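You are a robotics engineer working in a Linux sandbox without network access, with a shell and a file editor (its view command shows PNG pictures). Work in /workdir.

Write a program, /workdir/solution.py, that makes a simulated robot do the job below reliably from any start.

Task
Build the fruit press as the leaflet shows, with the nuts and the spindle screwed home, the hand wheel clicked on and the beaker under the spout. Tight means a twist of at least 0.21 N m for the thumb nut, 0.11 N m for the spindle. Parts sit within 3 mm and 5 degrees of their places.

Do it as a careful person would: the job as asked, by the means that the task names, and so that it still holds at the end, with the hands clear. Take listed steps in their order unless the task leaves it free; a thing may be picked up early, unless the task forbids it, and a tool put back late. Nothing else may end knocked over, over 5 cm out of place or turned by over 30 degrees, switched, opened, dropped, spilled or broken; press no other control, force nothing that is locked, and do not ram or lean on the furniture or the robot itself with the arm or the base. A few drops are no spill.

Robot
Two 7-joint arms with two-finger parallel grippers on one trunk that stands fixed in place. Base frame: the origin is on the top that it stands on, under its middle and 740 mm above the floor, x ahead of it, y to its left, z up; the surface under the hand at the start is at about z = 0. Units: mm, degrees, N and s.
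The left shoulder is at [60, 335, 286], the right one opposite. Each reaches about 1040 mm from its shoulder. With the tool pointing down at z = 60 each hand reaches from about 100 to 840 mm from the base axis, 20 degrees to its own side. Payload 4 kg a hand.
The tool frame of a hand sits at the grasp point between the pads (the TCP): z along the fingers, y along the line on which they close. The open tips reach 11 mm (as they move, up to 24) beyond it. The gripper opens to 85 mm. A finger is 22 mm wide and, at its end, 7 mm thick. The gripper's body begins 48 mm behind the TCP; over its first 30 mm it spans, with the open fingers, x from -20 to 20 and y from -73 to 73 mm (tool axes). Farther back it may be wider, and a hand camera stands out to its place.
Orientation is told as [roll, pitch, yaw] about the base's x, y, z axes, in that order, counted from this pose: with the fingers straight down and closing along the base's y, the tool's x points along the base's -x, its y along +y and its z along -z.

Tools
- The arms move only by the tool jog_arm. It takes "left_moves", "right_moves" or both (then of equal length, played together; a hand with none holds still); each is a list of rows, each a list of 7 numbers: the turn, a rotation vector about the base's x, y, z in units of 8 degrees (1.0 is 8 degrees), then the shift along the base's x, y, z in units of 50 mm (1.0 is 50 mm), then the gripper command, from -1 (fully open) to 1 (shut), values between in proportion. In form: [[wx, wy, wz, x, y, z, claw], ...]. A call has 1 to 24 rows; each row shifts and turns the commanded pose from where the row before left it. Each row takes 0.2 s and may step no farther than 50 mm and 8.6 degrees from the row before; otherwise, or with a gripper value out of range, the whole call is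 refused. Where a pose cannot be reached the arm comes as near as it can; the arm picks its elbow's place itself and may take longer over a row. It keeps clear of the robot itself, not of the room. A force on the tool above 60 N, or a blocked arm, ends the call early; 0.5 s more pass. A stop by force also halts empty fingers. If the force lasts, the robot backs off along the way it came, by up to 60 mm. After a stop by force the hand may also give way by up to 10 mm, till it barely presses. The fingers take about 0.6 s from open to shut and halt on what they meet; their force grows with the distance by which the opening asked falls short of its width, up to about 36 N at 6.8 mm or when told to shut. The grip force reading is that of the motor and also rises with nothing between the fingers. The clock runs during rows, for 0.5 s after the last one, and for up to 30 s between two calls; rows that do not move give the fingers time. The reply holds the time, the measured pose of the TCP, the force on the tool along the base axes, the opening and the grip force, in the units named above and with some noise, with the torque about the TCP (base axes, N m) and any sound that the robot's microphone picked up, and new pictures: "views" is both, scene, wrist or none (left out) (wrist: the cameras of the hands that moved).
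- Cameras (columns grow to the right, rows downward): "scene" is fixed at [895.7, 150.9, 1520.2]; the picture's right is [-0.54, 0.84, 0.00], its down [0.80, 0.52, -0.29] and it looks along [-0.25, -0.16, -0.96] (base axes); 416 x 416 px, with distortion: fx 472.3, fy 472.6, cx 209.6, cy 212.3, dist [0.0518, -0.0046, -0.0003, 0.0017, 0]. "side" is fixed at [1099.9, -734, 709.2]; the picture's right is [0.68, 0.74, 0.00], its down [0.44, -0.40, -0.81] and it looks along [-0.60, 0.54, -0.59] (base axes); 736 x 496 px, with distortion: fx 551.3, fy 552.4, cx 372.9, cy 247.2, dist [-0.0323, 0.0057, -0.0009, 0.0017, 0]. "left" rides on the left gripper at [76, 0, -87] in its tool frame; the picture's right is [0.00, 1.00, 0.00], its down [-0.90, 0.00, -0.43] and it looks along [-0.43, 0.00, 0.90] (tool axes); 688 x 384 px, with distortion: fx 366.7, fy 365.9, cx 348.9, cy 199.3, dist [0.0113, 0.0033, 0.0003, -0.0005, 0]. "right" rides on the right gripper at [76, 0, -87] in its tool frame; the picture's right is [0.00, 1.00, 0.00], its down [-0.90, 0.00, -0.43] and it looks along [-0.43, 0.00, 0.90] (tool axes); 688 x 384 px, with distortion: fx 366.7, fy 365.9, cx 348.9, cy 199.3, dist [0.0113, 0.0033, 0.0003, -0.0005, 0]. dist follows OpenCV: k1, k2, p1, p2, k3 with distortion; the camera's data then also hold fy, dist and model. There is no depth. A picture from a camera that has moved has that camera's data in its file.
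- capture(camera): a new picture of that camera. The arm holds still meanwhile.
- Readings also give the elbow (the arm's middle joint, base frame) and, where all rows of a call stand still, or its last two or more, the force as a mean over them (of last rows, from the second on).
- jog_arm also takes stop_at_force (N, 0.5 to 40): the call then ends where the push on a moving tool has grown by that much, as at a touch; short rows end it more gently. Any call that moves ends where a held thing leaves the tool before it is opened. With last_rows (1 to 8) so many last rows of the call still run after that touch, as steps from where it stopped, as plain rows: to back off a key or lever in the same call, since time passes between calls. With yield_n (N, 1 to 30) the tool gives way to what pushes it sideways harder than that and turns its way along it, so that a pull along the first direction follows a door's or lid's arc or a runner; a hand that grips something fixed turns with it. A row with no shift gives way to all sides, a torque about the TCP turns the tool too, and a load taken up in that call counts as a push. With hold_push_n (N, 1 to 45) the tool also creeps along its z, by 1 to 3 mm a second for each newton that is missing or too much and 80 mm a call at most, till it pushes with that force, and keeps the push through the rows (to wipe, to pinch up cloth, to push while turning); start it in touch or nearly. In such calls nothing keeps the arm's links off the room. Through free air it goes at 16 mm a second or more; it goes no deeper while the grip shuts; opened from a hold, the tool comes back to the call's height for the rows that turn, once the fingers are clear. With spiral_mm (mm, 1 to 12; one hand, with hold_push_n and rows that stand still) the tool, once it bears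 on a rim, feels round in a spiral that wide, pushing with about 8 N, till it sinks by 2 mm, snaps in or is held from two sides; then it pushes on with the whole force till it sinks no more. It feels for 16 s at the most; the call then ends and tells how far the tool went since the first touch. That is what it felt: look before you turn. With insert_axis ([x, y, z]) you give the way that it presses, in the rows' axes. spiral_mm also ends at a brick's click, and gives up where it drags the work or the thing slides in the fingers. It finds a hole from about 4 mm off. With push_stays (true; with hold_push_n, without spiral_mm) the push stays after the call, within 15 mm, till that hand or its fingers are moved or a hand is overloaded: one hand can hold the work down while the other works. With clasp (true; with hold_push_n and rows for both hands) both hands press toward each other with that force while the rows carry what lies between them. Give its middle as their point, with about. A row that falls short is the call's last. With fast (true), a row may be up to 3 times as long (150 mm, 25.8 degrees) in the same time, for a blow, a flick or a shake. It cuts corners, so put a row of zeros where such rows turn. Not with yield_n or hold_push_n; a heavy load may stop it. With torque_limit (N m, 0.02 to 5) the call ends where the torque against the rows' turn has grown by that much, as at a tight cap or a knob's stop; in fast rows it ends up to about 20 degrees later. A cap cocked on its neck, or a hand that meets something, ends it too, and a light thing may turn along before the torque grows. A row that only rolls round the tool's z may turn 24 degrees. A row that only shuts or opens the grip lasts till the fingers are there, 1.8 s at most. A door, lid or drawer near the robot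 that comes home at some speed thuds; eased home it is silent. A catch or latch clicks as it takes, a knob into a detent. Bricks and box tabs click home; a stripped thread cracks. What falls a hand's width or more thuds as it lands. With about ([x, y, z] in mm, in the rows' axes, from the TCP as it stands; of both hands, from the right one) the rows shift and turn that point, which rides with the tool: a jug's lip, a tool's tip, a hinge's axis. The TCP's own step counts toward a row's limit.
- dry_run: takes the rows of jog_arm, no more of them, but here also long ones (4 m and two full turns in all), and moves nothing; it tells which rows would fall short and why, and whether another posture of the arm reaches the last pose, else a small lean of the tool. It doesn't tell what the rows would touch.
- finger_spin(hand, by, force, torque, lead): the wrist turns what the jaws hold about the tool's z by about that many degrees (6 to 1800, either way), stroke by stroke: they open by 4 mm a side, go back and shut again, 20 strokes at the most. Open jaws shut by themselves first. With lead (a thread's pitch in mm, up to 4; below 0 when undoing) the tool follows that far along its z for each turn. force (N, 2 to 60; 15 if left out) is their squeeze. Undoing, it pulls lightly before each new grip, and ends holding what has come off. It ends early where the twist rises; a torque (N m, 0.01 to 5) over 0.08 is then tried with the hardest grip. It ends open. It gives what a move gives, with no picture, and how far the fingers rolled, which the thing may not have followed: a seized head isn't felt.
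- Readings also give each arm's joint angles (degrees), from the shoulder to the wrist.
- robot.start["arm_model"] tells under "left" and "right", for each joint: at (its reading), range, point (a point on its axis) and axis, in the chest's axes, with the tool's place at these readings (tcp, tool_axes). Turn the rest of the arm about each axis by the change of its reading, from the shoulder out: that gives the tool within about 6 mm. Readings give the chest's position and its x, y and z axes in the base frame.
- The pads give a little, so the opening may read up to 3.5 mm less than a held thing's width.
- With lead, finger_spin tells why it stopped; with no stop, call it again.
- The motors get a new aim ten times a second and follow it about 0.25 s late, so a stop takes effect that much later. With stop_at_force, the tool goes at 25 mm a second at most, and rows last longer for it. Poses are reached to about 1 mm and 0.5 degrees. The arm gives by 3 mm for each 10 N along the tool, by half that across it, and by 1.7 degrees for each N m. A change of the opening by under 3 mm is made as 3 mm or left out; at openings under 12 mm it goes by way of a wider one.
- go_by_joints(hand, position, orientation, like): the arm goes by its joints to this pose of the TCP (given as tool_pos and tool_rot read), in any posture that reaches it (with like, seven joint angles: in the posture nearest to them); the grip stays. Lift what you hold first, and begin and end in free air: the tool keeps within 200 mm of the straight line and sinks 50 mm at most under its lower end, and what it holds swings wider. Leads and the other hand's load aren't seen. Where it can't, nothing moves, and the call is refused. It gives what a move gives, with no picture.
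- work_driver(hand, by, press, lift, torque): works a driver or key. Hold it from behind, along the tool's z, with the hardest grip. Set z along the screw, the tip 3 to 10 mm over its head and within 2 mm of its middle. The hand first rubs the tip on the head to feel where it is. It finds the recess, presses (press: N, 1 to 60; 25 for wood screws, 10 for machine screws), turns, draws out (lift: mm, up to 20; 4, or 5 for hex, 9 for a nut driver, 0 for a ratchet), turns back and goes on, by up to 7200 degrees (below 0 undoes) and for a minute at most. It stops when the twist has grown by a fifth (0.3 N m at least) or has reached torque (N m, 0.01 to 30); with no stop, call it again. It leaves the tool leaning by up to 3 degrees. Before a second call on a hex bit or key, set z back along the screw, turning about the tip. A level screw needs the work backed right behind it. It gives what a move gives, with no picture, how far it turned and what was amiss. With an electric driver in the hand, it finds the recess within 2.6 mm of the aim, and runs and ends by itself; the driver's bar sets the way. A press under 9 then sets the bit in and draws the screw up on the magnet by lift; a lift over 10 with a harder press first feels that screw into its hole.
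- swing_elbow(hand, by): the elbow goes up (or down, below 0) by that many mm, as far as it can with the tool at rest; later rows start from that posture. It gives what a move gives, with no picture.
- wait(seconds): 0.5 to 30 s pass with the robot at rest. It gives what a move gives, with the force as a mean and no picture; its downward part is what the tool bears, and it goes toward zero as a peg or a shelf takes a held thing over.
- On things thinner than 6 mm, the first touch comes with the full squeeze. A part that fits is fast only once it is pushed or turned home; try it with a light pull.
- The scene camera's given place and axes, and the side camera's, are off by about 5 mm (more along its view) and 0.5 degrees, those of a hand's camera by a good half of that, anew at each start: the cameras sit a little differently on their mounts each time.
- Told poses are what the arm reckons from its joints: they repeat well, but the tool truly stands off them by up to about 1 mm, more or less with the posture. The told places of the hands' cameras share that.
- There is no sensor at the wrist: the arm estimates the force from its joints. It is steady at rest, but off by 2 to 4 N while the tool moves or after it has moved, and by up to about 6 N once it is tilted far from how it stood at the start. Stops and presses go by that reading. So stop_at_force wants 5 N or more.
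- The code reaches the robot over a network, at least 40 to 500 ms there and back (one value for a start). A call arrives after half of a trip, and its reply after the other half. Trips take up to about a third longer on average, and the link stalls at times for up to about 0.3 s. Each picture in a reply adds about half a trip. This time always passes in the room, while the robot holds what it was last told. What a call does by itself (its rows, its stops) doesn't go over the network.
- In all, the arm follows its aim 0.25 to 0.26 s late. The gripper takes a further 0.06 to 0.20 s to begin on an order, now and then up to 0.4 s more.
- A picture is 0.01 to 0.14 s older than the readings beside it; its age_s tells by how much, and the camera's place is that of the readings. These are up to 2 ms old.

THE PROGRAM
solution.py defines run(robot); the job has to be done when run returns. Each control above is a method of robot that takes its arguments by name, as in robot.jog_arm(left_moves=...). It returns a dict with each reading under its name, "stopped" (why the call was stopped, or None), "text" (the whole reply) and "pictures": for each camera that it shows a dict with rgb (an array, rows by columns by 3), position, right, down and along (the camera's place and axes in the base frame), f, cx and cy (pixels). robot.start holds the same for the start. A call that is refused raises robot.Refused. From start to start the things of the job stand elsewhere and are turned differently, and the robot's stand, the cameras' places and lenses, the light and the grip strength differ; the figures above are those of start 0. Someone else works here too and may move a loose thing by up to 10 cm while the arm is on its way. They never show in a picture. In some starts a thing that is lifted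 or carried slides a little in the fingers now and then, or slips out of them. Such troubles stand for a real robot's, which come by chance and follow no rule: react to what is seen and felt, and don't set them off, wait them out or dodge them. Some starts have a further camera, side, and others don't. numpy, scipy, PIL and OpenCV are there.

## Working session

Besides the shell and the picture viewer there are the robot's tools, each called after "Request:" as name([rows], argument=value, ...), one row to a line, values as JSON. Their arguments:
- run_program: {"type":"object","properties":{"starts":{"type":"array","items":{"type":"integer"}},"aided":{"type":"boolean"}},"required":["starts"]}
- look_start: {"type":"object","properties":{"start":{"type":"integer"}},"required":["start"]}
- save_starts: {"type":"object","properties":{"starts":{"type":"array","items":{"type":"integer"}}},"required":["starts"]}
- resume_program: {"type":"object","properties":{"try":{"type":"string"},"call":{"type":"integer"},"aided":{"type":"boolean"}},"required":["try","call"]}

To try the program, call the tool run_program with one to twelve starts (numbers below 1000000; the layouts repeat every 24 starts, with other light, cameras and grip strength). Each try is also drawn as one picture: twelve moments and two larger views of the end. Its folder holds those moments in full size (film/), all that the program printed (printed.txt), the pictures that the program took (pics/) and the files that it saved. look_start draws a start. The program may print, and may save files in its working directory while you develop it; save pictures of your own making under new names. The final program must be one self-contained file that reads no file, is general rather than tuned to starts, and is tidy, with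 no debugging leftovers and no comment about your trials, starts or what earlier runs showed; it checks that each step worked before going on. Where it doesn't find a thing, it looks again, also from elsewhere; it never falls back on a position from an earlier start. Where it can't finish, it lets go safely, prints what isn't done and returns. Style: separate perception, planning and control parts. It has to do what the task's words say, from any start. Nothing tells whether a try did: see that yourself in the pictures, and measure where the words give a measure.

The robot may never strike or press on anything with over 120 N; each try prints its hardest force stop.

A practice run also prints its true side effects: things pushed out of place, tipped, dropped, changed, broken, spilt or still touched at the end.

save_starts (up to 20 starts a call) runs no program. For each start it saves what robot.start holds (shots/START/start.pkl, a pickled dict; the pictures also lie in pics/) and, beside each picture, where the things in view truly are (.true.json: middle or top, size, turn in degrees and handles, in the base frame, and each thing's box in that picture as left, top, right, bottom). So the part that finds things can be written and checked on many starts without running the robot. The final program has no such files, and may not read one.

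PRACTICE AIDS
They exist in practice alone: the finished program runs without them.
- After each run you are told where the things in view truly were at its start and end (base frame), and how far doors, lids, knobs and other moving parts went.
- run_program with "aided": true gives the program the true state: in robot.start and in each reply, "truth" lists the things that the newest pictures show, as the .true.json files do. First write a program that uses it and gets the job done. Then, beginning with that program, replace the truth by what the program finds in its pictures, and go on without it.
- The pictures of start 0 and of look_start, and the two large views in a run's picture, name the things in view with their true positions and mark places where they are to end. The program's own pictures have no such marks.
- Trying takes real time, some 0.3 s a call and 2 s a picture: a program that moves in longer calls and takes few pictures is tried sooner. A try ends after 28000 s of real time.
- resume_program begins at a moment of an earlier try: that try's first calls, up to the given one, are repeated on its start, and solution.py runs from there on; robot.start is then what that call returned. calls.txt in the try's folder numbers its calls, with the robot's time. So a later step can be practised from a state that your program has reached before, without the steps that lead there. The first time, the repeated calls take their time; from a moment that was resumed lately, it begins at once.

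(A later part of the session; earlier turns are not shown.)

```bash
cd /workdir/dev; cat src/30_perception.py
```

```text
# ======================================================================================
# Perception: things are found by their colours and then placed exactly by their edges.
# ======================================================================================

class View:
    """A picture, freed of distortion, and the pose of its camera (x right, y down, z along)."""

    def __init__(self, picture, mount=None, hand=None):
        self.lens = np.array([[picture["f"], 0, picture["cx"]],
                              [0, picture.get("fy", picture["f"]), picture["cy"]], [0, 0, 1.0]])
        rgb = np.asarray(picture["rgb"], np.float32)
        size = rgb.shape[1], rgb.shape[0]
        distortion = np.array(picture.get("dist", np.zeros(5)), float)
        maps = cv2.initUndistortRectifyMap(self.lens, distortion, None, self.lens, size, cv2.CV_32FC1)
        self.rgb = cv2.remap(rgb, *maps, cv2.INTER_CUBIC, borderMode=cv2.BORDER_REPLICATE).clip(0, 255)
        axes = np.array([picture["right"], picture["down"], picture["along"]], float).T
        self.told = shift(*picture["position"])
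        self.told[:3, :3] = Rotation.from_matrix(axes).as_matrix()
        self.pose = self.told if mount is None else self.told @ mount
        self.doubt = 2.0 if mount is None else 0.0      # about the camera's height
        self.hand = hand

    def project(self, points):
        local = moved(inverse(self.pose), points)
        return (local / np.maximum(local[:, 2:], 1.0) @ self.lens.T)[:, :2]

    def rays(self, pixels):
        local = np.c_[pixels, np.ones(len(pixels))] @ inverse(self.lens).T
        return unit(local) @ self.pose[:3, :3].T

    def shows(self, points, border=3):
        pixels = self.project(points)
        ahead = (points - self.pose[:3, 3]) @ self.pose[:3, 2] > 20
        limit = np.array(self.rgb.shape[1::-1]) - 1 - border
        return ahead & (pixels >= border).all(1) & (pixels <= limit).all(1)

    def cast(self, things, pixels):
        """For each pixel: the distance to the first surface, its normal and its material."""
        origin, directions = self.pose[:3, 3], self.rays(pixels)
        depth = origin[2] / np.maximum(-directions[:, 2], 1e-3)
        normal = np.tile([0.0, 0.0, 1.0], (len(pixels), 1))
        material = np.full(len(pixels), "table", object)
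        for thing in list(things) + ([self.hand] if self.hand else []):
            eye, local = moved(inverse(thing.pose), origin), directions @ thing.pose[:3, :3]
            for solid in thing.shape.solids:
                toward = solid.middle - eye
                near = np.flatnonzero(toward @ toward - (local @ toward) ** 2 < solid.radius ** 2)
                if len(near) and solid.material != "camera":
                    distance, facing = solid.cast(eye, local[near])
                    first = distance < depth[near]
                    hit = near[first]
                    depth[hit], material[hit] = distance[first], solid.material
                    normal[hit] = facing[first] @ thing.pose[:3, :3].T
        return depth, normal, material


# How red, warm, rich in colour, dark and unlike the bluish table each material looks.
LOOKS = {"table": (0, 0, 0, 0, 0), "hand": (0, 0, 0, 0, 0), "steel": (0, 0, 0, 0, 0.6),
         "black": (0, 0, 0, 0.4, 0.6), "red": (1, 0, 0, 0, 0.6), "enamel": (1, 0, 0, 0, 0.6),
         "pale": (0, 1, 0, 0, 0.6), "wood": (0, 1, 1, 0, 0.6), "brass": (0, 1, 1, 0, 0.6)}


def looks_of(materials):
    return np.array([LOOKS[material] for material in materials], float).reshape(-1, 5)


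def traits(rgb):
    """The looks of some colours."""
    red, green, blue = np.moveaxis(rgb + 6, -1, 0)
    rosy, sunny = (red - green) / (red + green), (green - blue) / (green + blue)
    redness = ramp(rosy - 0.45 * sunny, 0.06, 0.22)
    warmth, richness = ramp(rosy + sunny, -0.03, 0.12), ramp(sunny, 0.12, 0.45)
    return np.stack([redness, warmth * (1 - redness), richness * (1 - redness),
                     -np.log(red + green + blue), ramp(rosy, -0.09, 0.07)], -1)


def sample(image, pixels):
    pixels = pixels.astype(np.float32)
    return cv2.remap(image, pixels[..., 0], pixels[..., 1], cv2.INTER_LINEAR,
                     borderMode=cv2.BORDER_REPLICATE)


class Outline:
    """The edges of some things that a view should show, and the picture's edges across them."""

    STEP = 0.5

    def __init__(self, view, things, others, reach):
        self.view = view
        self._choose(things, list(things) + list(others))
        self.offsets = np.arange(-reach, reach + 0.1, self.STEP)
        self.peaks = self.fine = np.zeros((0, len(self.offsets)))
        if len(self.points):
            self._measure(reach)

    def _choose(self, things, scene):
        view = self.view
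        points = np.vstack([moved(t.pose, t.shape.edges[0]) for t in things])
        spans = np.vstack([t.shape.edges[1] @ t.pose[:3, :3].T * t.shape.edges[2][:, None] for t in things])
        inside = view.shows(points)
        points, spans = points[inside], spans[inside]
        pixels = view.project(points)
        run = view.project(points + spans) - pixels
        across = unit(run) @ [[0, 1], [-1, 0]]
        (depth_a, normal_a, side_a), (depth_b, normal_b, side_b) = (
            view.cast(scene, pixels + offset * across) for offset in (-0.03, 0.03))
        visible = np.abs(np.minimum(depth_a, depth_b) - norm(points - view.pose[:3, 3], axis=1)) < 1.5
        sharp = (np.abs(depth_a - depth_b) > 4) | ((normal_a * normal_b).sum(1) < 0.8)
        keep = np.flatnonzero(visible & ((side_a != side_b) | sharp & (side_a != "enamel")))
        for offset in (-3, 3):
            keep = keep[view.cast(scene, pixels[keep] + offset * across[keep])[2] != "hand"]
        self.points, self.pixels, self.across = points[keep], pixels[keep], across[keep]
        self.contrast = looks_of(side_b[keep]) - looks_of(side_a[keep])
        self.weights = np.minimum(norm(run[keep], axis=1) / 3, 1.5)
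        self.weights *= np.where(self.contrast.any(1), 1.0, 0.5)
        self.contrast[self.contrast[:, 1] == 0, 2] = 0      # in the shade, pale wood looks rich too

    def _measure(self, reach):
        offsets = np.arange(-reach - 2, reach + 2.1, self.STEP)
        line = self.pixels[:, None] + offsets[:, None] * self.across[:, None]
        along = (self.across @ [[0, 1], [-1, 0]])[:, None]
        colours = np.mean([sample(self.view.rgb, line + side * along) for side in (-1, 0, 1)], axis=0)
        slope = norm(colours[:, 5:-1] - colours[:, 1:-5], axis=2)
        before, here, after = slope[:, :-2], slope[:, 1:-1], slope[:, 2:]
        change = traits(colours[:, 8:]) - traits(colours[:, :-8])
        size = (self.contrast ** 2).sum(1)[:, None]
        agreement = np.einsum("nsk,nk->ns", change, self.contrast) / np.maximum(size, 1)
        agreement = np.where(size > 0, np.interp(agreement, [-0.1, 0.0, 0.3], [0.0, 0.25, 1.0]), 1.0)
        glare = ramp(np.maximum(colours[:, 8:, 1], colours[:, :-8, 1]), 235, 250)
        agreement = np.maximum(agreement, 0.8 * glare)
        self.peaks = np.where((here >= before) & (here > after), ramp(here, 7, 35) * agreement, 0.0)
        bend = np.minimum(before - 2 * here + after, -1e-6)
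        self.fine = self.offsets + self.STEP * np.clip((before - after) / (2 * bend), -0.5, 0.5)

    def rates(self, frame):
        """Pixels across each edge for each mm and degree that the things move in a frame."""
        camera = self.view.pose
        local = moved(inverse(camera), self.points)
        flat = self.across * np.diag(self.view.lens)[:2] / local[:, 2:]
        pull = np.c_[flat, -(flat * local[:, :2]).sum(1) / local[:, 2]] @ camera[:3, :3].T
        twist = np.radians(np.cross(self.points - frame[:3, 3], pull))
        return np.c_[pull @ frame[:3, :3], twist @ frame[:3, :3]]

    def score(self, shifts, blur):
        """How well the picture backs the edges under each column of shifts."""
        backing = self.peaks.copy()
        for lag in range(1, int(2.5 * blur / self.STEP) + 1):
            faded = self.peaks * np.exp(-0.5 * (lag * self.STEP / blur) ** 2)
            backing[:, lag:] = np.maximum(backing[:, lag:], faded[:, :-lag])
            backing[:, :-lag] = np.maximum(backing[:, :-lag], faded[:, lag:])
        backing[:, [0, -1]] = 0
        columns = np.clip((shifts - self.offsets[0]) / self.STEP + 0.5, 0, len(self.offsets) - 1)
        return self.weights @ np.take_along_axis(backing, columns.astype(int), axis=1)

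    def matches(self, shifts, blur):
        """Where the picture's edge lies across each edge, and how far that is to be trusted."""
        backing = self.peaks * np.exp(-0.5 * ((self.fine - shifts[:, None]) / blur) ** 2)
        best = np.arange(len(backing)), backing.argmax(1)
        return self.fine[best], backing[best] * self.weights


@dataclass
class Fit:
    motion: np.ndarray      # takes the expected poses to the found ones
    support: float          # the share of the expected edges that the pictures show
    extent: float           # how much edge was to be seen

    @property
    def weight(self):
        """How much more edge speaks for the fit than against it."""
        return (self.support - 0.4) * self.extent


def fit(views, things, others, frame, spread):
    """Moves things together, about a frame and within a spread of its six freedoms, onto their edges."""
    spread = np.array(spread, float)
    chance = np.random.default_rng(0)
    found = np.zeros(6)
    for scale in (1.0, 0.35, 0.0, 0.0):
        motion = frame @ nudge(found) @ inverse(frame)
        placed = carried(motion, things)
        sway = scale * (spread[:3].max() + np.radians(spread[3:].max()) * things[0].shape.radius)
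        outlines = []
        for view in views:
            pixels_per_mm = view.lens[0, 0] / norm(placed[0].middle - view.pose[:3, 3])
            outlines.append(Outline(view, placed, others, int(min(4 + 2.5 * sway * pixels_per_mm, 40))))
        extent = sum(outline.weights.sum() for outline in outlines)
        if extent < 3:
            return Fit(np.eye(4), 0.0, extent)
        rates = [outline.rates(motion @ frame) * spread for outline in outlines]
        prior = found / np.maximum(spread, 1e-9)
        step = np.zeros(6)
        for width, blur in [(1.0, 1.6), (0.4, 1.1), (0.15, 0.8)] if scale else []:
            scans = np.kron(np.eye(6)[spread > 0], np.linspace(-2.5, 2.5, 101)[:, None])
            trials = step + np.vstack([chance.normal(size=(1200, 6)) * width * 1.2, scans]) * scale
            merit = sum(o.score(r @ trials.T, blur) for o, r in zip(outlines, rates)) / extent
            step = trials[np.argmax(merit - 0.005 * ((prior + trials) ** 2).sum(1))]
        for blur in (1.2, 1.0, 0.8, 0.8):
            normal, pull, backing = np.eye(6), -prior, 0.0
            for outline, rate in zip(outlines, rates):
                offsets, trust = outline.matches(rate @ step, blur)
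                normal = normal + rate.T @ (rate * trust[:, None])
                pull = pull + rate.T @ (offsets * trust)
                backing += trust.sum()
            step = np.linalg.solve(normal, pull)
        found = found + step * spread
    return Fit(frame @ nudge(found) @ inverse(frame), backing / extent, extent)


def colour_of(material):
    """The trait that tells a material from the table, or None."""
    return next((trait for trait in (0, 1, 3) if LOOKS[material][trait]), None)


class Evidence:
    """What a view shows outside the known things: traits of colour, and edges by their direction."""

    DIRECTIONS = 8

    def __init__(self, view, known):
        self.view = view
        height, width = view.rgb.shape[:2]
        grid = np.stack(np.meshgrid(np.arange(2, width, 4), np.arange(2, height, 4)), -1)
        free = (view.cast(known, grid.reshape(-1, 2))[2] == "table").reshape(grid.shape[:2])
        free = cv2.resize(cv2.erode(free.astype(np.uint8), np.ones((2, 2))), (width, height))
        smooth = cv2.GaussianBlur(view.rgb, (0, 0), 0.8)
        seen = traits(smooth)
        dark = seen[..., 3] - np.percentile(seen[..., 3], 30)
        seen[..., 3] = ramp(dark, 0.15, 0.9) * (1 - seen[..., [0, 2]].max(2))
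        self.layers = [seen[..., trait] * free for trait in range(4)]
        right, down = (cv2.Sobel(smooth, -1, *order) / 8 for order in ((1, 0), (0, 1)))
        for angle in np.arange(self.DIRECTIONS) * np.pi / self.DIRECTIONS:
            x, y = unit(view.pose[:2, :2].T @ [np.cos(angle), np.sin(angle)]).astype(np.float32)
            slope = norm(x * right + y * down, axis=2) - norm(y * right - x * down, axis=2)
            self.layers.append(cv2.dilate(ramp(slope, 4, 20), np.ones((2, 2))) * free)

    def plan(self, layer, height, origin, cell, size):
        """A layer as a map of the level plane at some height."""
        plane = np.array([[cell, 0, origin[0]], [0, cell, origin[1]], [0, 0, height], [0, 0, 1]])
        camera = self.view.lens @ inverse(self.view.pose)[:3]
        return cv2.warpPerspective(self.layers[layer].astype(np.float32), camera @ plane, size,
                                   flags=cv2.INTER_LINEAR | cv2.WARP_INVERSE_MAP)


def colour_probes(things, chance):
    """The trait of the things' main colour, points on them that have it, and points beside them."""
    trait = colour_of(things[0].shape.solids[0].material)
    skin = np.vstack([thing.skin for thing in things])
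    cover = [moved(thing.pose, solid.skin(4.0)) for thing in things for solid in thing.shape.solids
             if colour_of(solid.material) != trait]
    if cover and trait is not None:
        cover = np.vstack(cover)
        gap, nearest = cKDTree(cover[:, :2]).query(skin[:, :2])
        skin = skin[(gap > 3) | (cover[nearest, 2] < skin[:, 2] - 5)]
    angles = chance.uniform(0, 2 * np.pi, len(skin))
    beside = skin + 9 * np.c_[np.cos(angles), np.sin(angles), np.zeros(len(skin))]
    beside = beside[cKDTree(skin[:, :2]).query(beside[:, :2])[0] > 5]
    return trait, chance.choice(skin, 80), chance.choice(beside, 40)


def edge_probes(things, chance):
    """Points on the edges that the things show from above, and the bearings across them."""
    above = View({"rgb": np.zeros((400, 400, 3)), "position": [*things[0].middle[:2], 3000], "f": 3000,
                  "cx": 200, "cy": 200, "right": [1, 0, 0], "down": [0, -1, 0], "along": [0, 0, -1]})
    outline = Outline(above, things, [], 1)
    chosen = chance.choice(len(outline.points), 100, p=outline.weights / outline.weights.sum())
    return outline.points[chosen], -bearing(outline.across[chosen].T)


def sweep(evidence, things, area, period, count):
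    """The likeliest motions that shift and turn some things together within an area (x0, x1, y0, y1)."""
    cell = 2.5
    chance = np.random.default_rng(0)
    middle = things[0].middle[:2]
    trait, inside, beside = colour_probes(things, chance)
    edges, bearings = edge_probes(things, chance)
    points = np.vstack([inside, beside, edges]) - [*middle, 0]
    share = 0.0 if trait is None else 0.4
< truncated lines 279-280 >
...ges), (1 - share) / len(edges))].astype(np.float32)
    heights = np.round(points[:, 2] / 3) * 3
    radius = norm(points[:, :2], axis=1).max()
    pad = int(radius / cell) + 2
    columns, rows = int((area[1] - area[0]) / cell), int((area[3] - area[2]) / cell)

    @lru_cache(maxsize=None)
    def plan(layer, height):
        origin = area[0] - pad * cell, area[2] - pad * cell
        return evidence.plan(layer, height, origin, cell, (columns + 2 * pad, rows + 2 * pad))

    best, best_angle = np.zeros((rows, columns), np.float32), np.zeros((rows, columns))
    for angle in np.arange(0, period, np.degrees(6 / radius)) if period else [0]:
        total = np.zeros_like(best)
        corners = np.round(spun(points[:, :2], angle) / cell).astype(int) + pad
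        directions = np.round((bearings + angle) / 180 * evidence.DIRECTIONS) % evidence.DIRECTIONS
        layers = np.r_[np.full(len(inside) + len(beside), trait or 0), 4 + directions].astype(int)
        for (column, row), layer, height, weight in zip(corners, layers, heights, weights):
            total += weight * plan(layer, height)[row:row + rows, column:column + columns]
        best_angle[total > best] = angle
        best = np.maximum(best, total)
    places = []
    while len(places) < count and best.max() > 0.15:
        row, column = np.unravel_index(best.argmax(), best.shape)
        place = shift(area[0] + column * cell, area[2] + row * cell) @ turn(z=best_angle[row, column])
        places.append((float(best[row, column]), place @ shift(*-middle)))
        cv2.circle(best, (int(column), int(row)), int(max(15, radius / 4) / cell), 0, -1)
    return places


def centre_frame(thing):
    return shift(*thing.middle) @ turn(z=heading(thing.pose))


def slide_fit(view, things, others, sway, period):
    """Fits things that stand on the table, within a few times `sway` of where they are thought to be."""
    spin = min(np.degrees(2 * sway / things[0].shape.radius), 9) if period else 0
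    found = fit([view], things, others, centre_frame(things[0]), (sway, sway, view.doubt, 0, 0, spin))
    found.motion[2, 3] = 0
    return found


def search(views, things, known, area, period):
    """The best match of things that stand together somewhere in an area: its merit and the motion there."""
    best = 0.0, None
    for view in views:
        for score, motion in sweep(Evidence(view, known), things, area, period, 3):
            if score < best[0] - 0.3:
                break
            found = slide_fit(view, carried(motion, things), known, 4, period)
            merit = (score + found.support) / 2
            if merit > best[0]:
                best = merit, found.motion @ motion
    return best


TINTS = 48, 48, 24


def tint_of(colours):
    """The cell of each colour in a table of hues and brightnesses."""
    red, green, blue = np.moveaxis(colours + 8, -1, 0)
    shares = (ramp((red - green) / (red + green), -0.2, 0.6), ramp((green - blue) / (green + blue), -0.25, 0.8),
              ramp(np.log(red + green + blue), 3.5, 6.7))
    return np.ravel_multi_index([(share * (size - 1)).round().astype(int) for share, size in zip(shares, TINTS)], TINTS)


def tint_shares(colours):
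    """How common each tint is among some colours."""
    counts = np.bincount(tint_of(colours), minlength=np.prod(TINTS)).reshape(TINTS)
    return gaussian_filter(counts / max(len(colours), 1), (0.8, 0.8, 1.3), mode="nearest").ravel() + 2e-6


def colours_of(view, thing, others):
    """The colours in which a view shows a thing."""
    points = thing.skin[view.shows(thing.skin)]
    pixels = view.project(points)
    depth, normal, _ = view.cast([thing] + others, pixels)
    seen = (np.abs(depth - norm(points - view.pose[:3, 3], axis=1)) < 1) & ((normal * view.rays(pixels)).sum(1) < -0.3)
    return view.rgb[pixels[seen, 1].round().astype(int), pixels[seen, 0].round().astype(int)]


class Volume:
    """The space round a place: how much each cell looks like a stray part, and how far it is from what is known."""

    CELL, SIZE = 4.0, (160, 160, 72)

    def __init__(self, views, colours, known, place):
        self.origin = np.r_[place[:2] - self.CELL * np.array(self.SIZE[:2]) / 2, -8]
        self.cells = self.origin + self.CELL * np.indices(self.SIZE).reshape(3, -1).T
        self.room = self.cells[:, 2].copy()
        for thing in known:
            corners = moved(thing.pose, thing.shape.corners)
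            near = ((self.cells > corners.min(0) - 12) & (self.cells < corners.max(0) + 12)).all(1)
            self.room[near] = np.minimum(self.room[near], thing.distance(self.cells[near]))
        self.likeness = np.mean([self._odds(view, tint_shares(colours), known) for view in views], axis=0)

    def _odds(self, view, shares, known):
        colours = cv2.GaussianBlur(view.rgb, (0, 0), 0.7)[::2, ::2]
        pixels = 2 * np.indices(colours.shape[:2]).reshape(2, -1).T[:, ::-1]
        depth, _, material = view.cast(known, pixels)
        colours = colours.reshape(-1, 3)
        tints, odds = tint_of(colours), np.zeros(len(pixels))
        for name in set(material):
            here = material == name
            odds[here] = np.log(shares[tints[here]] / tint_shares(colours[here])[tints[here]])
        columns, rows = (view.project(self.cells) / 2).round().astype(int).T
        shown = view.shows(self.cells)
        index = np.where(shown, rows * ((view.rgb.shape[1] + 1) // 2) + columns, 0)
        shown &= norm(self.cells - view.pose[:3, 3], axis=1) < depth[index] + 3
        return np.clip(odds[index] / 1.5, -1.5, 1) * shown

    def merit(self, points, rotations, places):
        """How well a part, given by some points, fills the volume and rests in it at each of many poses."""
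        cells = (np.einsum("nij,kj->nki", rotations.as_matrix(), points) + (places - self.origin)[:, None]) / self.CELL
        index = np.ravel_multi_index(np.moveaxis(cells.round().astype(int), -1, 0), self.SIZE, mode="clip")
        room = self.room[index]
        return (self.likeness[index].mean(1) - 0.3 * np.maximum(-room - 1, 0).mean(1)
                - 0.02 * np.maximum(room.min(1) - 3, 0))

    def poses(self, shape, count):
        """The poses of a shape that fill the volume best."""
        chance = np.random.default_rng(0)
        points = chance.choice(shape.skin, 120) - shape.middle
        weights = np.maximum(self.likeness - 0.15, 1e-3) ** 3 * (self.room > 0) * (self.room < 40)
        rotations = Rotation.random(100000, chance)
        places = (chance.choice(self.cells, len(rotations), p=weights / weights.sum())
                  - rotations.apply(chance.choice(points, len(rotations))))
        best = np.argsort(-self.merit(points[:30], rotations, places))[:300]
        rotations, places = rotations[best], places[best]
        merits = self.merit(points, rotations, places)
        for stride in np.geomspace(6, 0.7, 250):
            turned = Rotation.from_rotvec(chance.normal(size=places.shape) * stride / shape.radius) * rotations
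            shifted = places + chance.normal(size=places.shape) * stride * 0.6
            trial = self.merit(points, turned, shifted)
            better = trial > merits
            merits[better], places[better] = trial[better], shifted[better]
            rotations = Rotation.from_quat(np.where(better[:, None], turned.as_quat(), rotations.as_quat()))
        poses = []
        for index in np.argsort(-merits)[:100]:
            pose = shift(*places[index]) @ turn(*rotations[index].as_rotvec(degrees=True)) @ shift(*-shape.middle)
            if len(poses) < count and all(unlike(shape, pose, other) > 3 for _, other in poses):
                poses.append((merits[index], pose))
        return poses


def unlike(shape, pose, other):
    """How far the surface of a shape at one pose stands out of the shape at another."""
    return shape.distance(moved(inverse(other) @ pose, shape.skin[::5])).max()


def hunt(views, part, colours, known, place):
    """The likeliest pose of a part that may lie anyhow round a place, and the fit that backs it."""
    def fitted(pose, views, reach):
        frame = pose @ shift(*part.shape.middle)
        sway = min(np.degrees(1.5 * reach / part.shape.radius), 3 * reach)
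        spread = reach, reach, reach, sway, sway, sway if KINDS[part.name].period else 0
        found = fit(views, [part.at(pose)], known, frame, spread)
        return found, found.motion @ pose

    poses = Volume(views, colours, known, place).poses(part.shape, 10)
    print("hull", [round(m, 2) for m, _ in poses])
    middle = shift(*part.shape.middle)
    starts = [pose for merit, pose in poses if merit > poses[0][0] - 0.25]
    found, pose = max((fitted(pose, views, 3) for pose in starts), key=lambda pair: pair[0].weight)
    flips = [pose @ middle @ turn(*axis * 180) @ inverse(middle) for axis in np.eye(3)]
    return max((fitted(pose, views, 2) for pose in [pose] + flips), key=lambda pair: pair[0].weight)


def calibrate(views, thing, others):
    """How a hand's camera really sits on its mount, and the pose of the thing that the views show."""
    mount, pose = np.eye(4), thing.pose
    for spread in ((6, 6, 4, 0.4, 0.4, 2), (1, 1, 1, 0.3, 0.3, 0.5)):
        placed = thing.at(pose)
        frame = centre_frame(placed)
        sightings = []
        for view in views:
            view.pose = view.told @ mount
            found = fit([view], [placed], others, frame, spread)
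            if found.support > 0.4:
                sightings.append((view.told, inverse(view.pose) @ found.motion @ frame))
        if len(sightings) < 3:
            return None

        def placing(values):
            return frame @ nudge([values[6], values[7], 0, 0, 0, values[8]])

        def misfit(values):
            errors = [values[:6] / [3, 3, 3, 0.3, 0.3, 0.3], values[6:] / 20]
            for told, seen in sightings:
                offset, rotation = step_between(placing(values), told @ nudge(values[:6]) @ seen)
                errors += [offset / [0.35, 0.35, 0.7], rotation / [0.25, 0.25, 0.15]]
            return np.concatenate(errors)

        values = least_squares(misfit, np.zeros(9), loss="soft_l1", f_scale=2.0).x
        mount, pose = nudge(values[:6]), placing(values) @ inverse(frame) @ pose
    for view in views:
        view.pose = view.told @ mount
    return mount, pose


class Scene:
    """What is known of the things on the table."""

    ON_TABLE = "base", "rack", "beam", "black hoop", "brass hoop", "plunger", "block", "beaker", "wheel", "nut", "nut"

    def __init__(self):
        self.things = [Thing(name, KINDS[name].shape, np.eye(4), lost=True) for name in self.ON_TABLE]
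        for host, seats in (("rack", RACK_SEATS), ("block", [BLOCK_SEAT])):
            self.things += [Thing(seat.name, KINDS[seat.name].shape, seat.pose, self.named(host)[0], seat.hover)
                            for seat in seats]

    def named(self, name):
        return [thing for thing in self.things if thing.name == name]

    def lost(self):
        return [thing for thing in self.things if thing.lost]

    def known(self, *without):
        return [thing for thing in self.things
                if not thing.lost and not (thing.host and thing.host.lost) and thing not in without]

    def group(self, thing):
        """A thing and all that stands in it."""
        return [thing] + [rider for rider in self.things if rider.host is thing and not rider.lost]

    def lose(self, part):
        """Takes a part for lost: it may be anywhere on the table."""
        part.pose, part.host, part.lift, part.lost = np.eye(4), None, 30.0, True

    def shove(self, thing, motion):
        for member in self.group(thing):
            member.pose = motion @ member.pose

    def track(self, view, thing, sway, need=0.42):
        """Places a thing on the table anew if the view shows it about where it was. Returns whether it does."""
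        group = self.group(thing)
        steps = int(thing.shape.corners[:, 1].max() / 55) if thing.name == "beam" else 0
        starts = [thing.pose @ shift(y=35 * step) @ inverse(thing.pose) for step in range(-steps, steps + 1)]
        fits = [slide_fit(view, carried(start, group), self.known(*group), sway, self.period(thing))
                for start in starts]
        found, start = max(zip(fits, starts), key=lambda pair: pair[0].weight)
        if found.support < need or found.extent < 15:
            return False
        self.shove(thing, found.motion @ start)
        return True

    def refine(self, view, part, frame, spread, need=0.33, starts=(np.eye(4),)):
        """Places one part anew, in all six freedoms. Returns whether the view shows it."""
        fits = [fit([view], carried(start, [part]), self.known(part), start @ frame, spread) for start in starts]
        found, start = max(zip(fits, starts), key=lambda pair: pair[0].weight)
        if found.support >= need:
            part.pose = found.motion @ start @ part.pose
        return found.support >= need

    def period(self, thing):
        return KINDS[thing.name].period

    def face(self, views, thing):
        """Gives a thing that looks much the same from both ends a half turn, if the views speak for it."""
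        group = self.group(thing)
        half_turn = thing.pose @ turn(z=180) @ inverse(thing.pose)
        both = [[slide_fit(view, carried(start, group), self.known(*group), 4, 360) for view in views]
                for start in (np.eye(4), half_turn)]
        ahead, behind = (sum(found.weight for found in fits) for fits in both)
        if behind > ahead:
            self.shove(thing, max(both[1], key=lambda found: found.weight).motion @ half_turn)

    def find(self, views, thing):
        """Looks all over the table for a lost thing."""
        base = self.named("base")[0]
        x, y = base.middle[:2]
        area = (150, 900, -700, 700) if base.lost else (x - 540, x + 540, y - 540, y + 540)
        merit, motion = search(views, self.group(thing), self.known(), area, self.period(thing))
        print("find", thing.name, round(merit, 2), None if motion is None else (motion @ thing.pose)[:2, 3].round())
        if merit > 0.5:
            self.shove(thing, motion)
            thing.lost = False
            if self.period(thing) == 360:
                self.face(views, thing)

    def update(self, views):
        """Checks that all things on the table are where they were, and looks for those that are not."""
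        for thing in self.known():
            group = self.group(thing)
            showing = [view for view in views if Outline(view, group, self.known(*group), 1).weights.sum() > 15
                       and view.shows(moved(thing.pose, thing.shape.corners)).all()]
            if thing.host is None and showing:
                showing.sort(key=lambda view: norm(view.pose[:3, 3] - thing.middle))
                thing.lost = not any(self.track(view, thing, 4) for view in showing)
        for thing in self.lost():
            self.find(views, thing)
```

```bash
cd /workdir/dev; cat src/40_planning.py src/50_control.py
```

```text
# ======================================================================================
# Planning: reach, clearance, grasps, viewpoints and routes.
# A stance is a tool pose as six numbers: its position, its lean about x and y, and its yaw,
# which counts on past a half turn so that the wrist is never asked to pass its stop.
# ======================================================================================

DOWN = np.array([0.0, 0.0, -1.0])
CRUISE = 125.0


def pose_of(stance):
    return shift(*stance[:3]) @ turn(*stance[3:5]) @ turn(z=stance[5]) @ FINGERS_DOWN


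class Limb:
    """The reach of an arm that works with its elbow up."""

    UPPER_ARM, FOREARM, WRIST = 421.0, 314.0, 309.5

    def __init__(self, shoulder):
        self.shoulder = np.array(shoulder, float)

    def elbow_and_wrist(self, tool):
        wrist = moved(tool, [0, 0, -self.WRIST])
        out = unit(wrist - self.shoulder)
        span = np.clip(norm(wrist - self.shoulder), 150, self.UPPER_ARM + self.FOREARM)
        along = (self.UPPER_ARM ** 2 - self.FOREARM ** 2 + span ** 2) / (2 * span)
        up = unit(np.dot(DOWN, out) * out - DOWN)
        return self.shoulder + out * along + up * np.sqrt(max(self.UPPER_ARM ** 2 - along ** 2, 0)), wrist

    def posture(self, tool):
        """The span from shoulder to wrist, the wrist's bend, and its roll away from the far side."""
        elbow, wrist = self.elbow_and_wrist(tool)
        forearm = (wrist - elbow) @ tool[:3, :3]
        bend = angle_between(forearm, [0, 0, 1])
        level_roll = self.stance(tool)[5] - bearing(wrist - self.shoulder)
        roll = level_roll + wrapped(bearing(forearm) - level_roll) * ramp(bend, 15, 40)
        return norm(wrist - self.shoulder), bend, max(abs(roll), abs(level_roll))

    def strain(self, tool):
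        """How awkward a pose is; infinite if it is out of reach."""
        span, bend, roll = self.posture(tool)
        if not 265 < span < 722 or bend > 112 or roll > 152:
            return np.inf
        return 1.5 * ramp(span, 695, 722) + ramp(bend, 25, 0) + (roll / 150) ** 2 + ramp(roll, 135, 152)

    def stance(self, tool, near=None):
        """The stance of a pose, with the yaw that lies nearest to a given one or to the far side."""
        lean = unit(np.cross(DOWN, tool[:3, 2])) * angle_between(DOWN, tool[:3, 2])
        if near is None:
            near = bearing(moved(tool, [0, 0, -self.WRIST]) - self.shoulder)
        return np.r_[tool[:3, 3], lean[:2], near + wrapped(heading(turn(*-lean) @ tool) - near)]

    def outward_lean(self, point):
        return np.cross(DOWN, unit((point - self.shoulder) * [1, 1, 0]))[:2]

    def raised(self, stance, height):
        """A stance lifted to a height, and leaning outward as far as the reach demands."""
        stance = np.r_[stance[:2], max(stance[2], height), stance[3:]]
        for _ in range(20):
            span, bend, _ = self.posture(pose_of(stance))
            if span < 718 and bend < 110:
                break
            stance[3:5] += 2 * self.outward_lean(stance[:3])
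        return stance


class Obstacles:
    """The table and the surfaces of the things on it."""

    FAR = 25.0

    def __init__(self, things):
        self.points = np.vstack([thing.skin for thing in things] + [np.zeros((0, 3))])

    def gap(self, shape, pose):
        """The room that is left round a shape at a pose, counted up to FAR."""
        local = moved(inverse(pose), self.points)
        local = local[((local > shape.corners.min(0) - self.FAR) & (local < shape.corners.max(0) + self.FAR)).all(1)]
        gap = self.FAR
        for solid in shape.solids:
            near = local[((local - solid.middle) ** 2).sum(1) < (solid.radius + self.FAR) ** 2]
            gap = min(gap, solid.distance(near).min(initial=self.FAR))
        return gap

    def room(self, limb, tool, opening, load=None):
        """The room round the hand, its forearm and a load, which is a thing posed in the tool's frame."""
        hand = hand_shape(round(opening))
        elbow, wrist = limb.elbow_and_wrist(tool)
        tall = self.points[self.points[:, 2] > min(elbow[2], wrist[2]) - 90] - elbow
        share = np.clip(tall @ (wrist - elbow) / limb.FOREARM ** 2, 0, 1)
        forearm = norm(tall - share[:, None] * (wrist - elbow), axis=1).min(initial=np.inf) - 60
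        room = min(self.gap(hand, tool), forearm, 3 * moved(tool, hand.corners)[:, 2].min())
        return room if load is None else min(room, self.gap(load.shape, tool @ load.pose))


def row_count(start, end, pace, turning=8.0):
    change = end - start
    return max(norm(change[:3]) / pace, (norm(change[3:5]) + abs(change[5])) / turning)


def plan_route(limb, start, goal, obstacles, opening, load=None):
    """Stances that lead up, across and down to a goal with room to spare, or None.

    A long way is gone above all that stands on the table, since loose things may have been moved.
    """
    corners = np.vstack([hand_shape(round(opening)).corners] + ([moved(load.pose, load.shape.corners)] if load else []))
    floor = CRUISE if norm(goal[:2] - start[:2]) > 60 else 0

    def room(stance):
        return obstacles.room(limb, pose_of(stance), opening, load)

    def is_free(first, last, need, lowest=-np.inf):
        shares = np.linspace(0, 1, int(row_count(first, last, 12, 5)) + 2)
        return (all(moved(pose_of(end), corners)[:, 2].min() >= lowest for end in (first, last))
                and all(room(first + (last - first) * share) >= need for share in shares))

    leaving, arriving = (min(room(end) - 2, 8) for end in (start, goal))
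    if is_free(start, goal, 18, floor):
        return [goal]
    for need in (18, 8):
        for height in np.arange(max(start[2], goal[2]), 520, 20):
            up, over = limb.raised(start, height), limb.raised(goal, height)
            if is_free(up, over, need, floor) and is_free(start, up, leaving) and is_free(over, goal, arriving):
                return [up, over, goal]
    return None


def plan_view(limb, target, distance, camera_bearing, obstacles, opening, obliquity=25.5):
    """A tool pose whose camera looks at a point, from about a bearing and so far off the vertical."""
    choices = []
    for yaw, lean in product(camera_bearing + np.arange(-180, 180, 15), (0, 8, 16, 25.5, 34, 42)):
        tool = pose_of(np.r_[0, 0, 0, lean * limb.outward_lean(target), yaw])
        camera = tool @ CAMERA_IN_TOOL
        tool[:3, 3] = target - distance * camera[:3, 2] - camera[:3, 3]
        cost = (limb.strain(tool) + abs(yaw - camera_bearing) / 20 + lean / 40
                + abs(angle_between(camera[:3, 2], DOWN) - obliquity) / 10)
        if cost < np.inf:
            choices.append((cost, tool))
    choices.sort(key=lambda choice: choice[0])
    return next((tool for _, tool in choices if obstacles.room(limb, tool, opening) > 18), None)


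@dataclass
class Transfer:
    cost: float
    part: Thing
    grasp: Grasp
    host: Thing
    seat: Seat              # turned to suit the grasp
    pick: np.ndarray = None     # the part's pose where it is taken, turned likewise

    def target(self, height=0.0, aside=0.0):
        """The part's pose at its seat, or above and beside it."""
        return shift(z=height) @ frame_of(self.host) @ shift(aside) @ self.seat.pose


def best_turn(limb, pose, period, grasp, obstacles, way_in):
    """Of the turns under which a part looks the same, the best for a grasp: its cost and the pose."""
    poses = [pose @ turn(z=angle) for angle in np.arange(0, 360, period or 15)]
    strains = [max(limb.strain(turned @ grasp.tool), limb.strain(shift(*way_in) @ turned @ grasp.tool))
               for turned in poses]
    best = np.inf, None
    for index in np.argsort(strains):
        if strains[index] >= best[0]:
            break
        tool = poses[index] @ grasp.tool
        room = min(obstacles.room(limb, shift(*np.multiply(way_in, share)) @ tool, grasp.width + grasp.spare)
                   for share in (0, 0.15, 0.3, 0.6, 1))
        cost = strains[index] + 3 * ramp(room, 7, 1)
        if room > 1 and cost < best[0]:
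            best = cost, poses[index]
    return best


def plan_placing(limb, part, grasp, host, seat, obstacles):
    """How an arm puts a part, held in some way, into a seat; None if it cannot."""
    frame = frame_of(host)
    way_in = frame[:3, :3] @ [seat.aside, 0, 4 if seat.aside else seat.hover]
    cost, place = best_turn(limb, frame @ seat.pose, KINDS[part.name].period, grasp, obstacles, way_in)
    return None if place is None else Transfer(cost, part, grasp, host, replace(seat, pose=inverse(frame) @ place))


def plan_transfer(limb, part, host, seat, obstacles):
    """The best way for an arm to take a part to a seat, or None."""
    kind = KINDS[part.name]
    best = None
    for grasp in sorted(kind.grasps, key=lambda grasp: grasp.cost):
        if best and grasp.cost >= best.cost:
            break
        cost, pick = best_turn(limb, part.pose, kind.period, grasp, obstacles, (0, 0, part.lift))
        plan = None if pick is None else plan_placing(limb, part, grasp, host, seat, obstacles)
        if plan and (not best or plan.cost + cost + grasp.cost < best.cost):
            best = replace(plan, cost=plan.cost + cost + grasp.cost, pick=pick)
    return best
# ======================================================================================
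# Control: the arms' moves, grips and pictures.
# ======================================================================================

class Trouble(Exception):
    """A step did not go as it should."""


class Link:
    """The robot and its latest readings."""

    def __init__(self, robot):
        self.robot = robot
        self.readings = dict(robot.start)
        self.heard = ""

    def call(self, control, **arguments):
        try:
            reply = getattr(self.robot, control)(**arguments)
        except self.robot.Refused as refusal:
            raise Trouble(f"{control} was refused: {refusal}") from refusal
        self.readings.update(reply)
        self.heard += "".join(line for line in reply["text"].splitlines() if line.startswith("heard"))
        return reply

    def view(self, camera):
        return View(self.call("capture", camera=camera)["pictures"][camera])


def eased(start, goal, pace):
    """Poses, one to a row, on the straight way between two stances; a quick move eases in and out."""
    count = int(np.ceil(row_count(start, goal, pace) - 1e-6))
    ease = [1 / 3, 2 / 3] if pace > 10 and row_count(start, goal, 12, 3) > 1 else []
    speeds = np.array(ease + [1.0] * max(count - len(ease), 0 if ease else 1) + ease[::-1])
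    return [pose_of(start + (goal - start) * share) for share in np.cumsum(speeds) / speeds.sum()]


class Arm:
    MAX_ROWS = 24

    def __init__(self, link, side):
        self.link, self.side = link, side
        self.sign = 1 if side == "left" else -1
        self.limb = Limb(np.add(link.readings["chest position"], [60, 335 * self.sign, 0]))
        self.mount = None       # how its camera sits, once that is measured
        self.asked = 85.0
        self.load = None        # the held part, posed in the tool's frame
        self.aim = self.yaw = None
        self.take_bearings()

    def reading(self, name):
        return np.array(self.link.readings[f"{self.side}_{name}"], float)

    @property
    def tool(self):
        pose = shift(*self.reading("tool_pos"))
        pose[:3, :3] = Rotation.from_euler("xyz", self.reading("tool_rot"), degrees=True).as_matrix()
        return pose @ turn(y=180)

    @property
    def stance(self):
        return self.stance_of(self.aim)

    @property
    def opening(self):
        return float(self.reading("grip_width"))

    def stance_of(self, tool):
        """The stance of a pose near the present one."""
        return self.limb.stance(tool, self.yaw)

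    def take_bearings(self):
        """Reads off where the tool is and how far the wrist is wound up."""
        self.aim = self.tool
        self.yaw = bearing(self.aim[:3, 3] - self.limb.shoulder) - self.sign * self.reading("joint angles")[6]

    def jog(self, steps, **options):
        """Sends shifts and turns as rows. Returns why the arm was stopped, or None."""
        rows = [[*(rotation / 8 * min(1, 8.55 / max(norm(rotation), 1e-9))),
                 *(offset / 50 * min(1, 49.8 / max(norm(offset), 1e-9))), 1 - 2 * self.asked / 85]
                for offset, rotation in steps]
        return self.link.call("jog_arm", **{f"{self.side}_moves": np.round(rows, 5).tolist()}, **options)["stopped"]

    def hold(self, rows=1, **options):
        return self.jog([(np.zeros(3), np.zeros(3))] * rows, **options)

    def follow(self, poses, **options):
        """Goes through poses, one to a row. Returns why the arm was stopped, or None.

        Part of what the arm misses a pose by is chance, so the next move makes up for only part of it.
        """
        for first in range(0, len(poses), self.MAX_ROWS):
            chain = [self.aim] + poses[first:first + self.MAX_ROWS]
            stopped = self.jog([step_between(a, b) for a, b in zip(chain, chain[1:])], **options)
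            reached = np.argmin([row_count(self.limb.stance(pose), self.limb.stance(self.tool), 45)
                                 for pose in chain]) if stopped else len(chain) - 1
            for pose in chain[:reached + 1]:
                self.yaw = self.stance_of(pose)[5]
            self.aim = self.tool if stopped else chain[-1]
            if stopped:
                return stopped
        miss = norm(self.aim[:3, 3] - self.tool[:3, 3])
        self.aim = blend(self.aim, self.tool, 0.55 + 0.45 * ramp(miss, 1.2, 4))
        return None

    def sail(self, stances, pace=45.0):
        """Goes through free air, straight from each stance to the next."""
        poses = []
        for start, goal in zip([self.stance] + stances, stances):
            if goal is stances[-1] or row_count(start, goal, 2, 1) > 1:
                poses += poses[-1:] + eased(start, goal, pace)
        stopped = self.follow(poses)
        if stopped:
            raise Trouble(f"the {self.side} arm was stopped: {stopped}")

    def move(self, tool, pace=45.0):
        self.sail([self.stance_of(tool)], pace)

    def rise(self, height, pace=45.0):
        self.move(shift(z=height) @ self.aim, pace)

    def settle(self, tool, tolerance=0.7):
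        """Makes up for what the last move missed a pose by."""
        for allowed in (tolerance, 1.5 * tolerance, 2.5 * tolerance):
            if norm(self.tool[:2, 3] - tool[:2, 3]) > allowed:
                self.move(tool)
        if norm(self.tool[:3, 3] - tool[:3, 3]) > 5:
            raise Trouble(f"the {self.side} arm does not get to where it is sent")

    def feel(self, tool, force, pace):
        """Goes slowly toward a pose until it is there or pushes with a force. Returns whether it does push."""
        stopped = self.follow(eased(self.stance, self.stance_of(tool), pace), stop_at_force=force)
        if stopped and "force" not in stopped:
            raise Trouble(f"the {self.side} arm was stopped: {stopped}")
        return bool(stopped)

    def grope(self, reach, force):
        """Feels round for a hole under the held part."""
        self.hold(2, hold_push_n=force, spiral_mm=reach, insert_axis=list(DOWN))
        self.aim = shift(z=-0.6 * max(self.reading("contact_force")[2], 0)) @ self.tool

    def spin(self, angle, pitch, torque=None):
        """Turns what is between the jaws. Returns how far the fingers rolled, and whether the twist rose."""
        options = {"torque": torque} if torque else {"force": 40}
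        reply = self.link.call("finger_spin", hand=self.side, by=angle, lead=pitch * np.sign(angle), **options)
        self.take_bearings()
        self.asked = self.opening
        return abs(reply.get("fingers rolled", 0.0)), bool(reply["stopped"])

    def travel(self, tool, obstacles):
        """Goes to a pose by a route that keeps clear of the obstacles."""
        route = plan_route(self.limb, self.stance, self.limb.stance(tool), obstacles,
                           max(self.opening, self.asked), self.load)
        if route is None:
            raise Trouble(f"the {self.side} arm has no free route")
        self.sail(route)

    def grip(self, opening):
        self.asked = float(np.clip(opening, 0, 85))
        self.hold()

    def look(self):
        self.hold(views="wrist")
        hand = Thing("hand", hand_shape(round(self.opening)), self.tool)
        return View(self.link.readings["pictures"][self.side], self.mount, hand)
```

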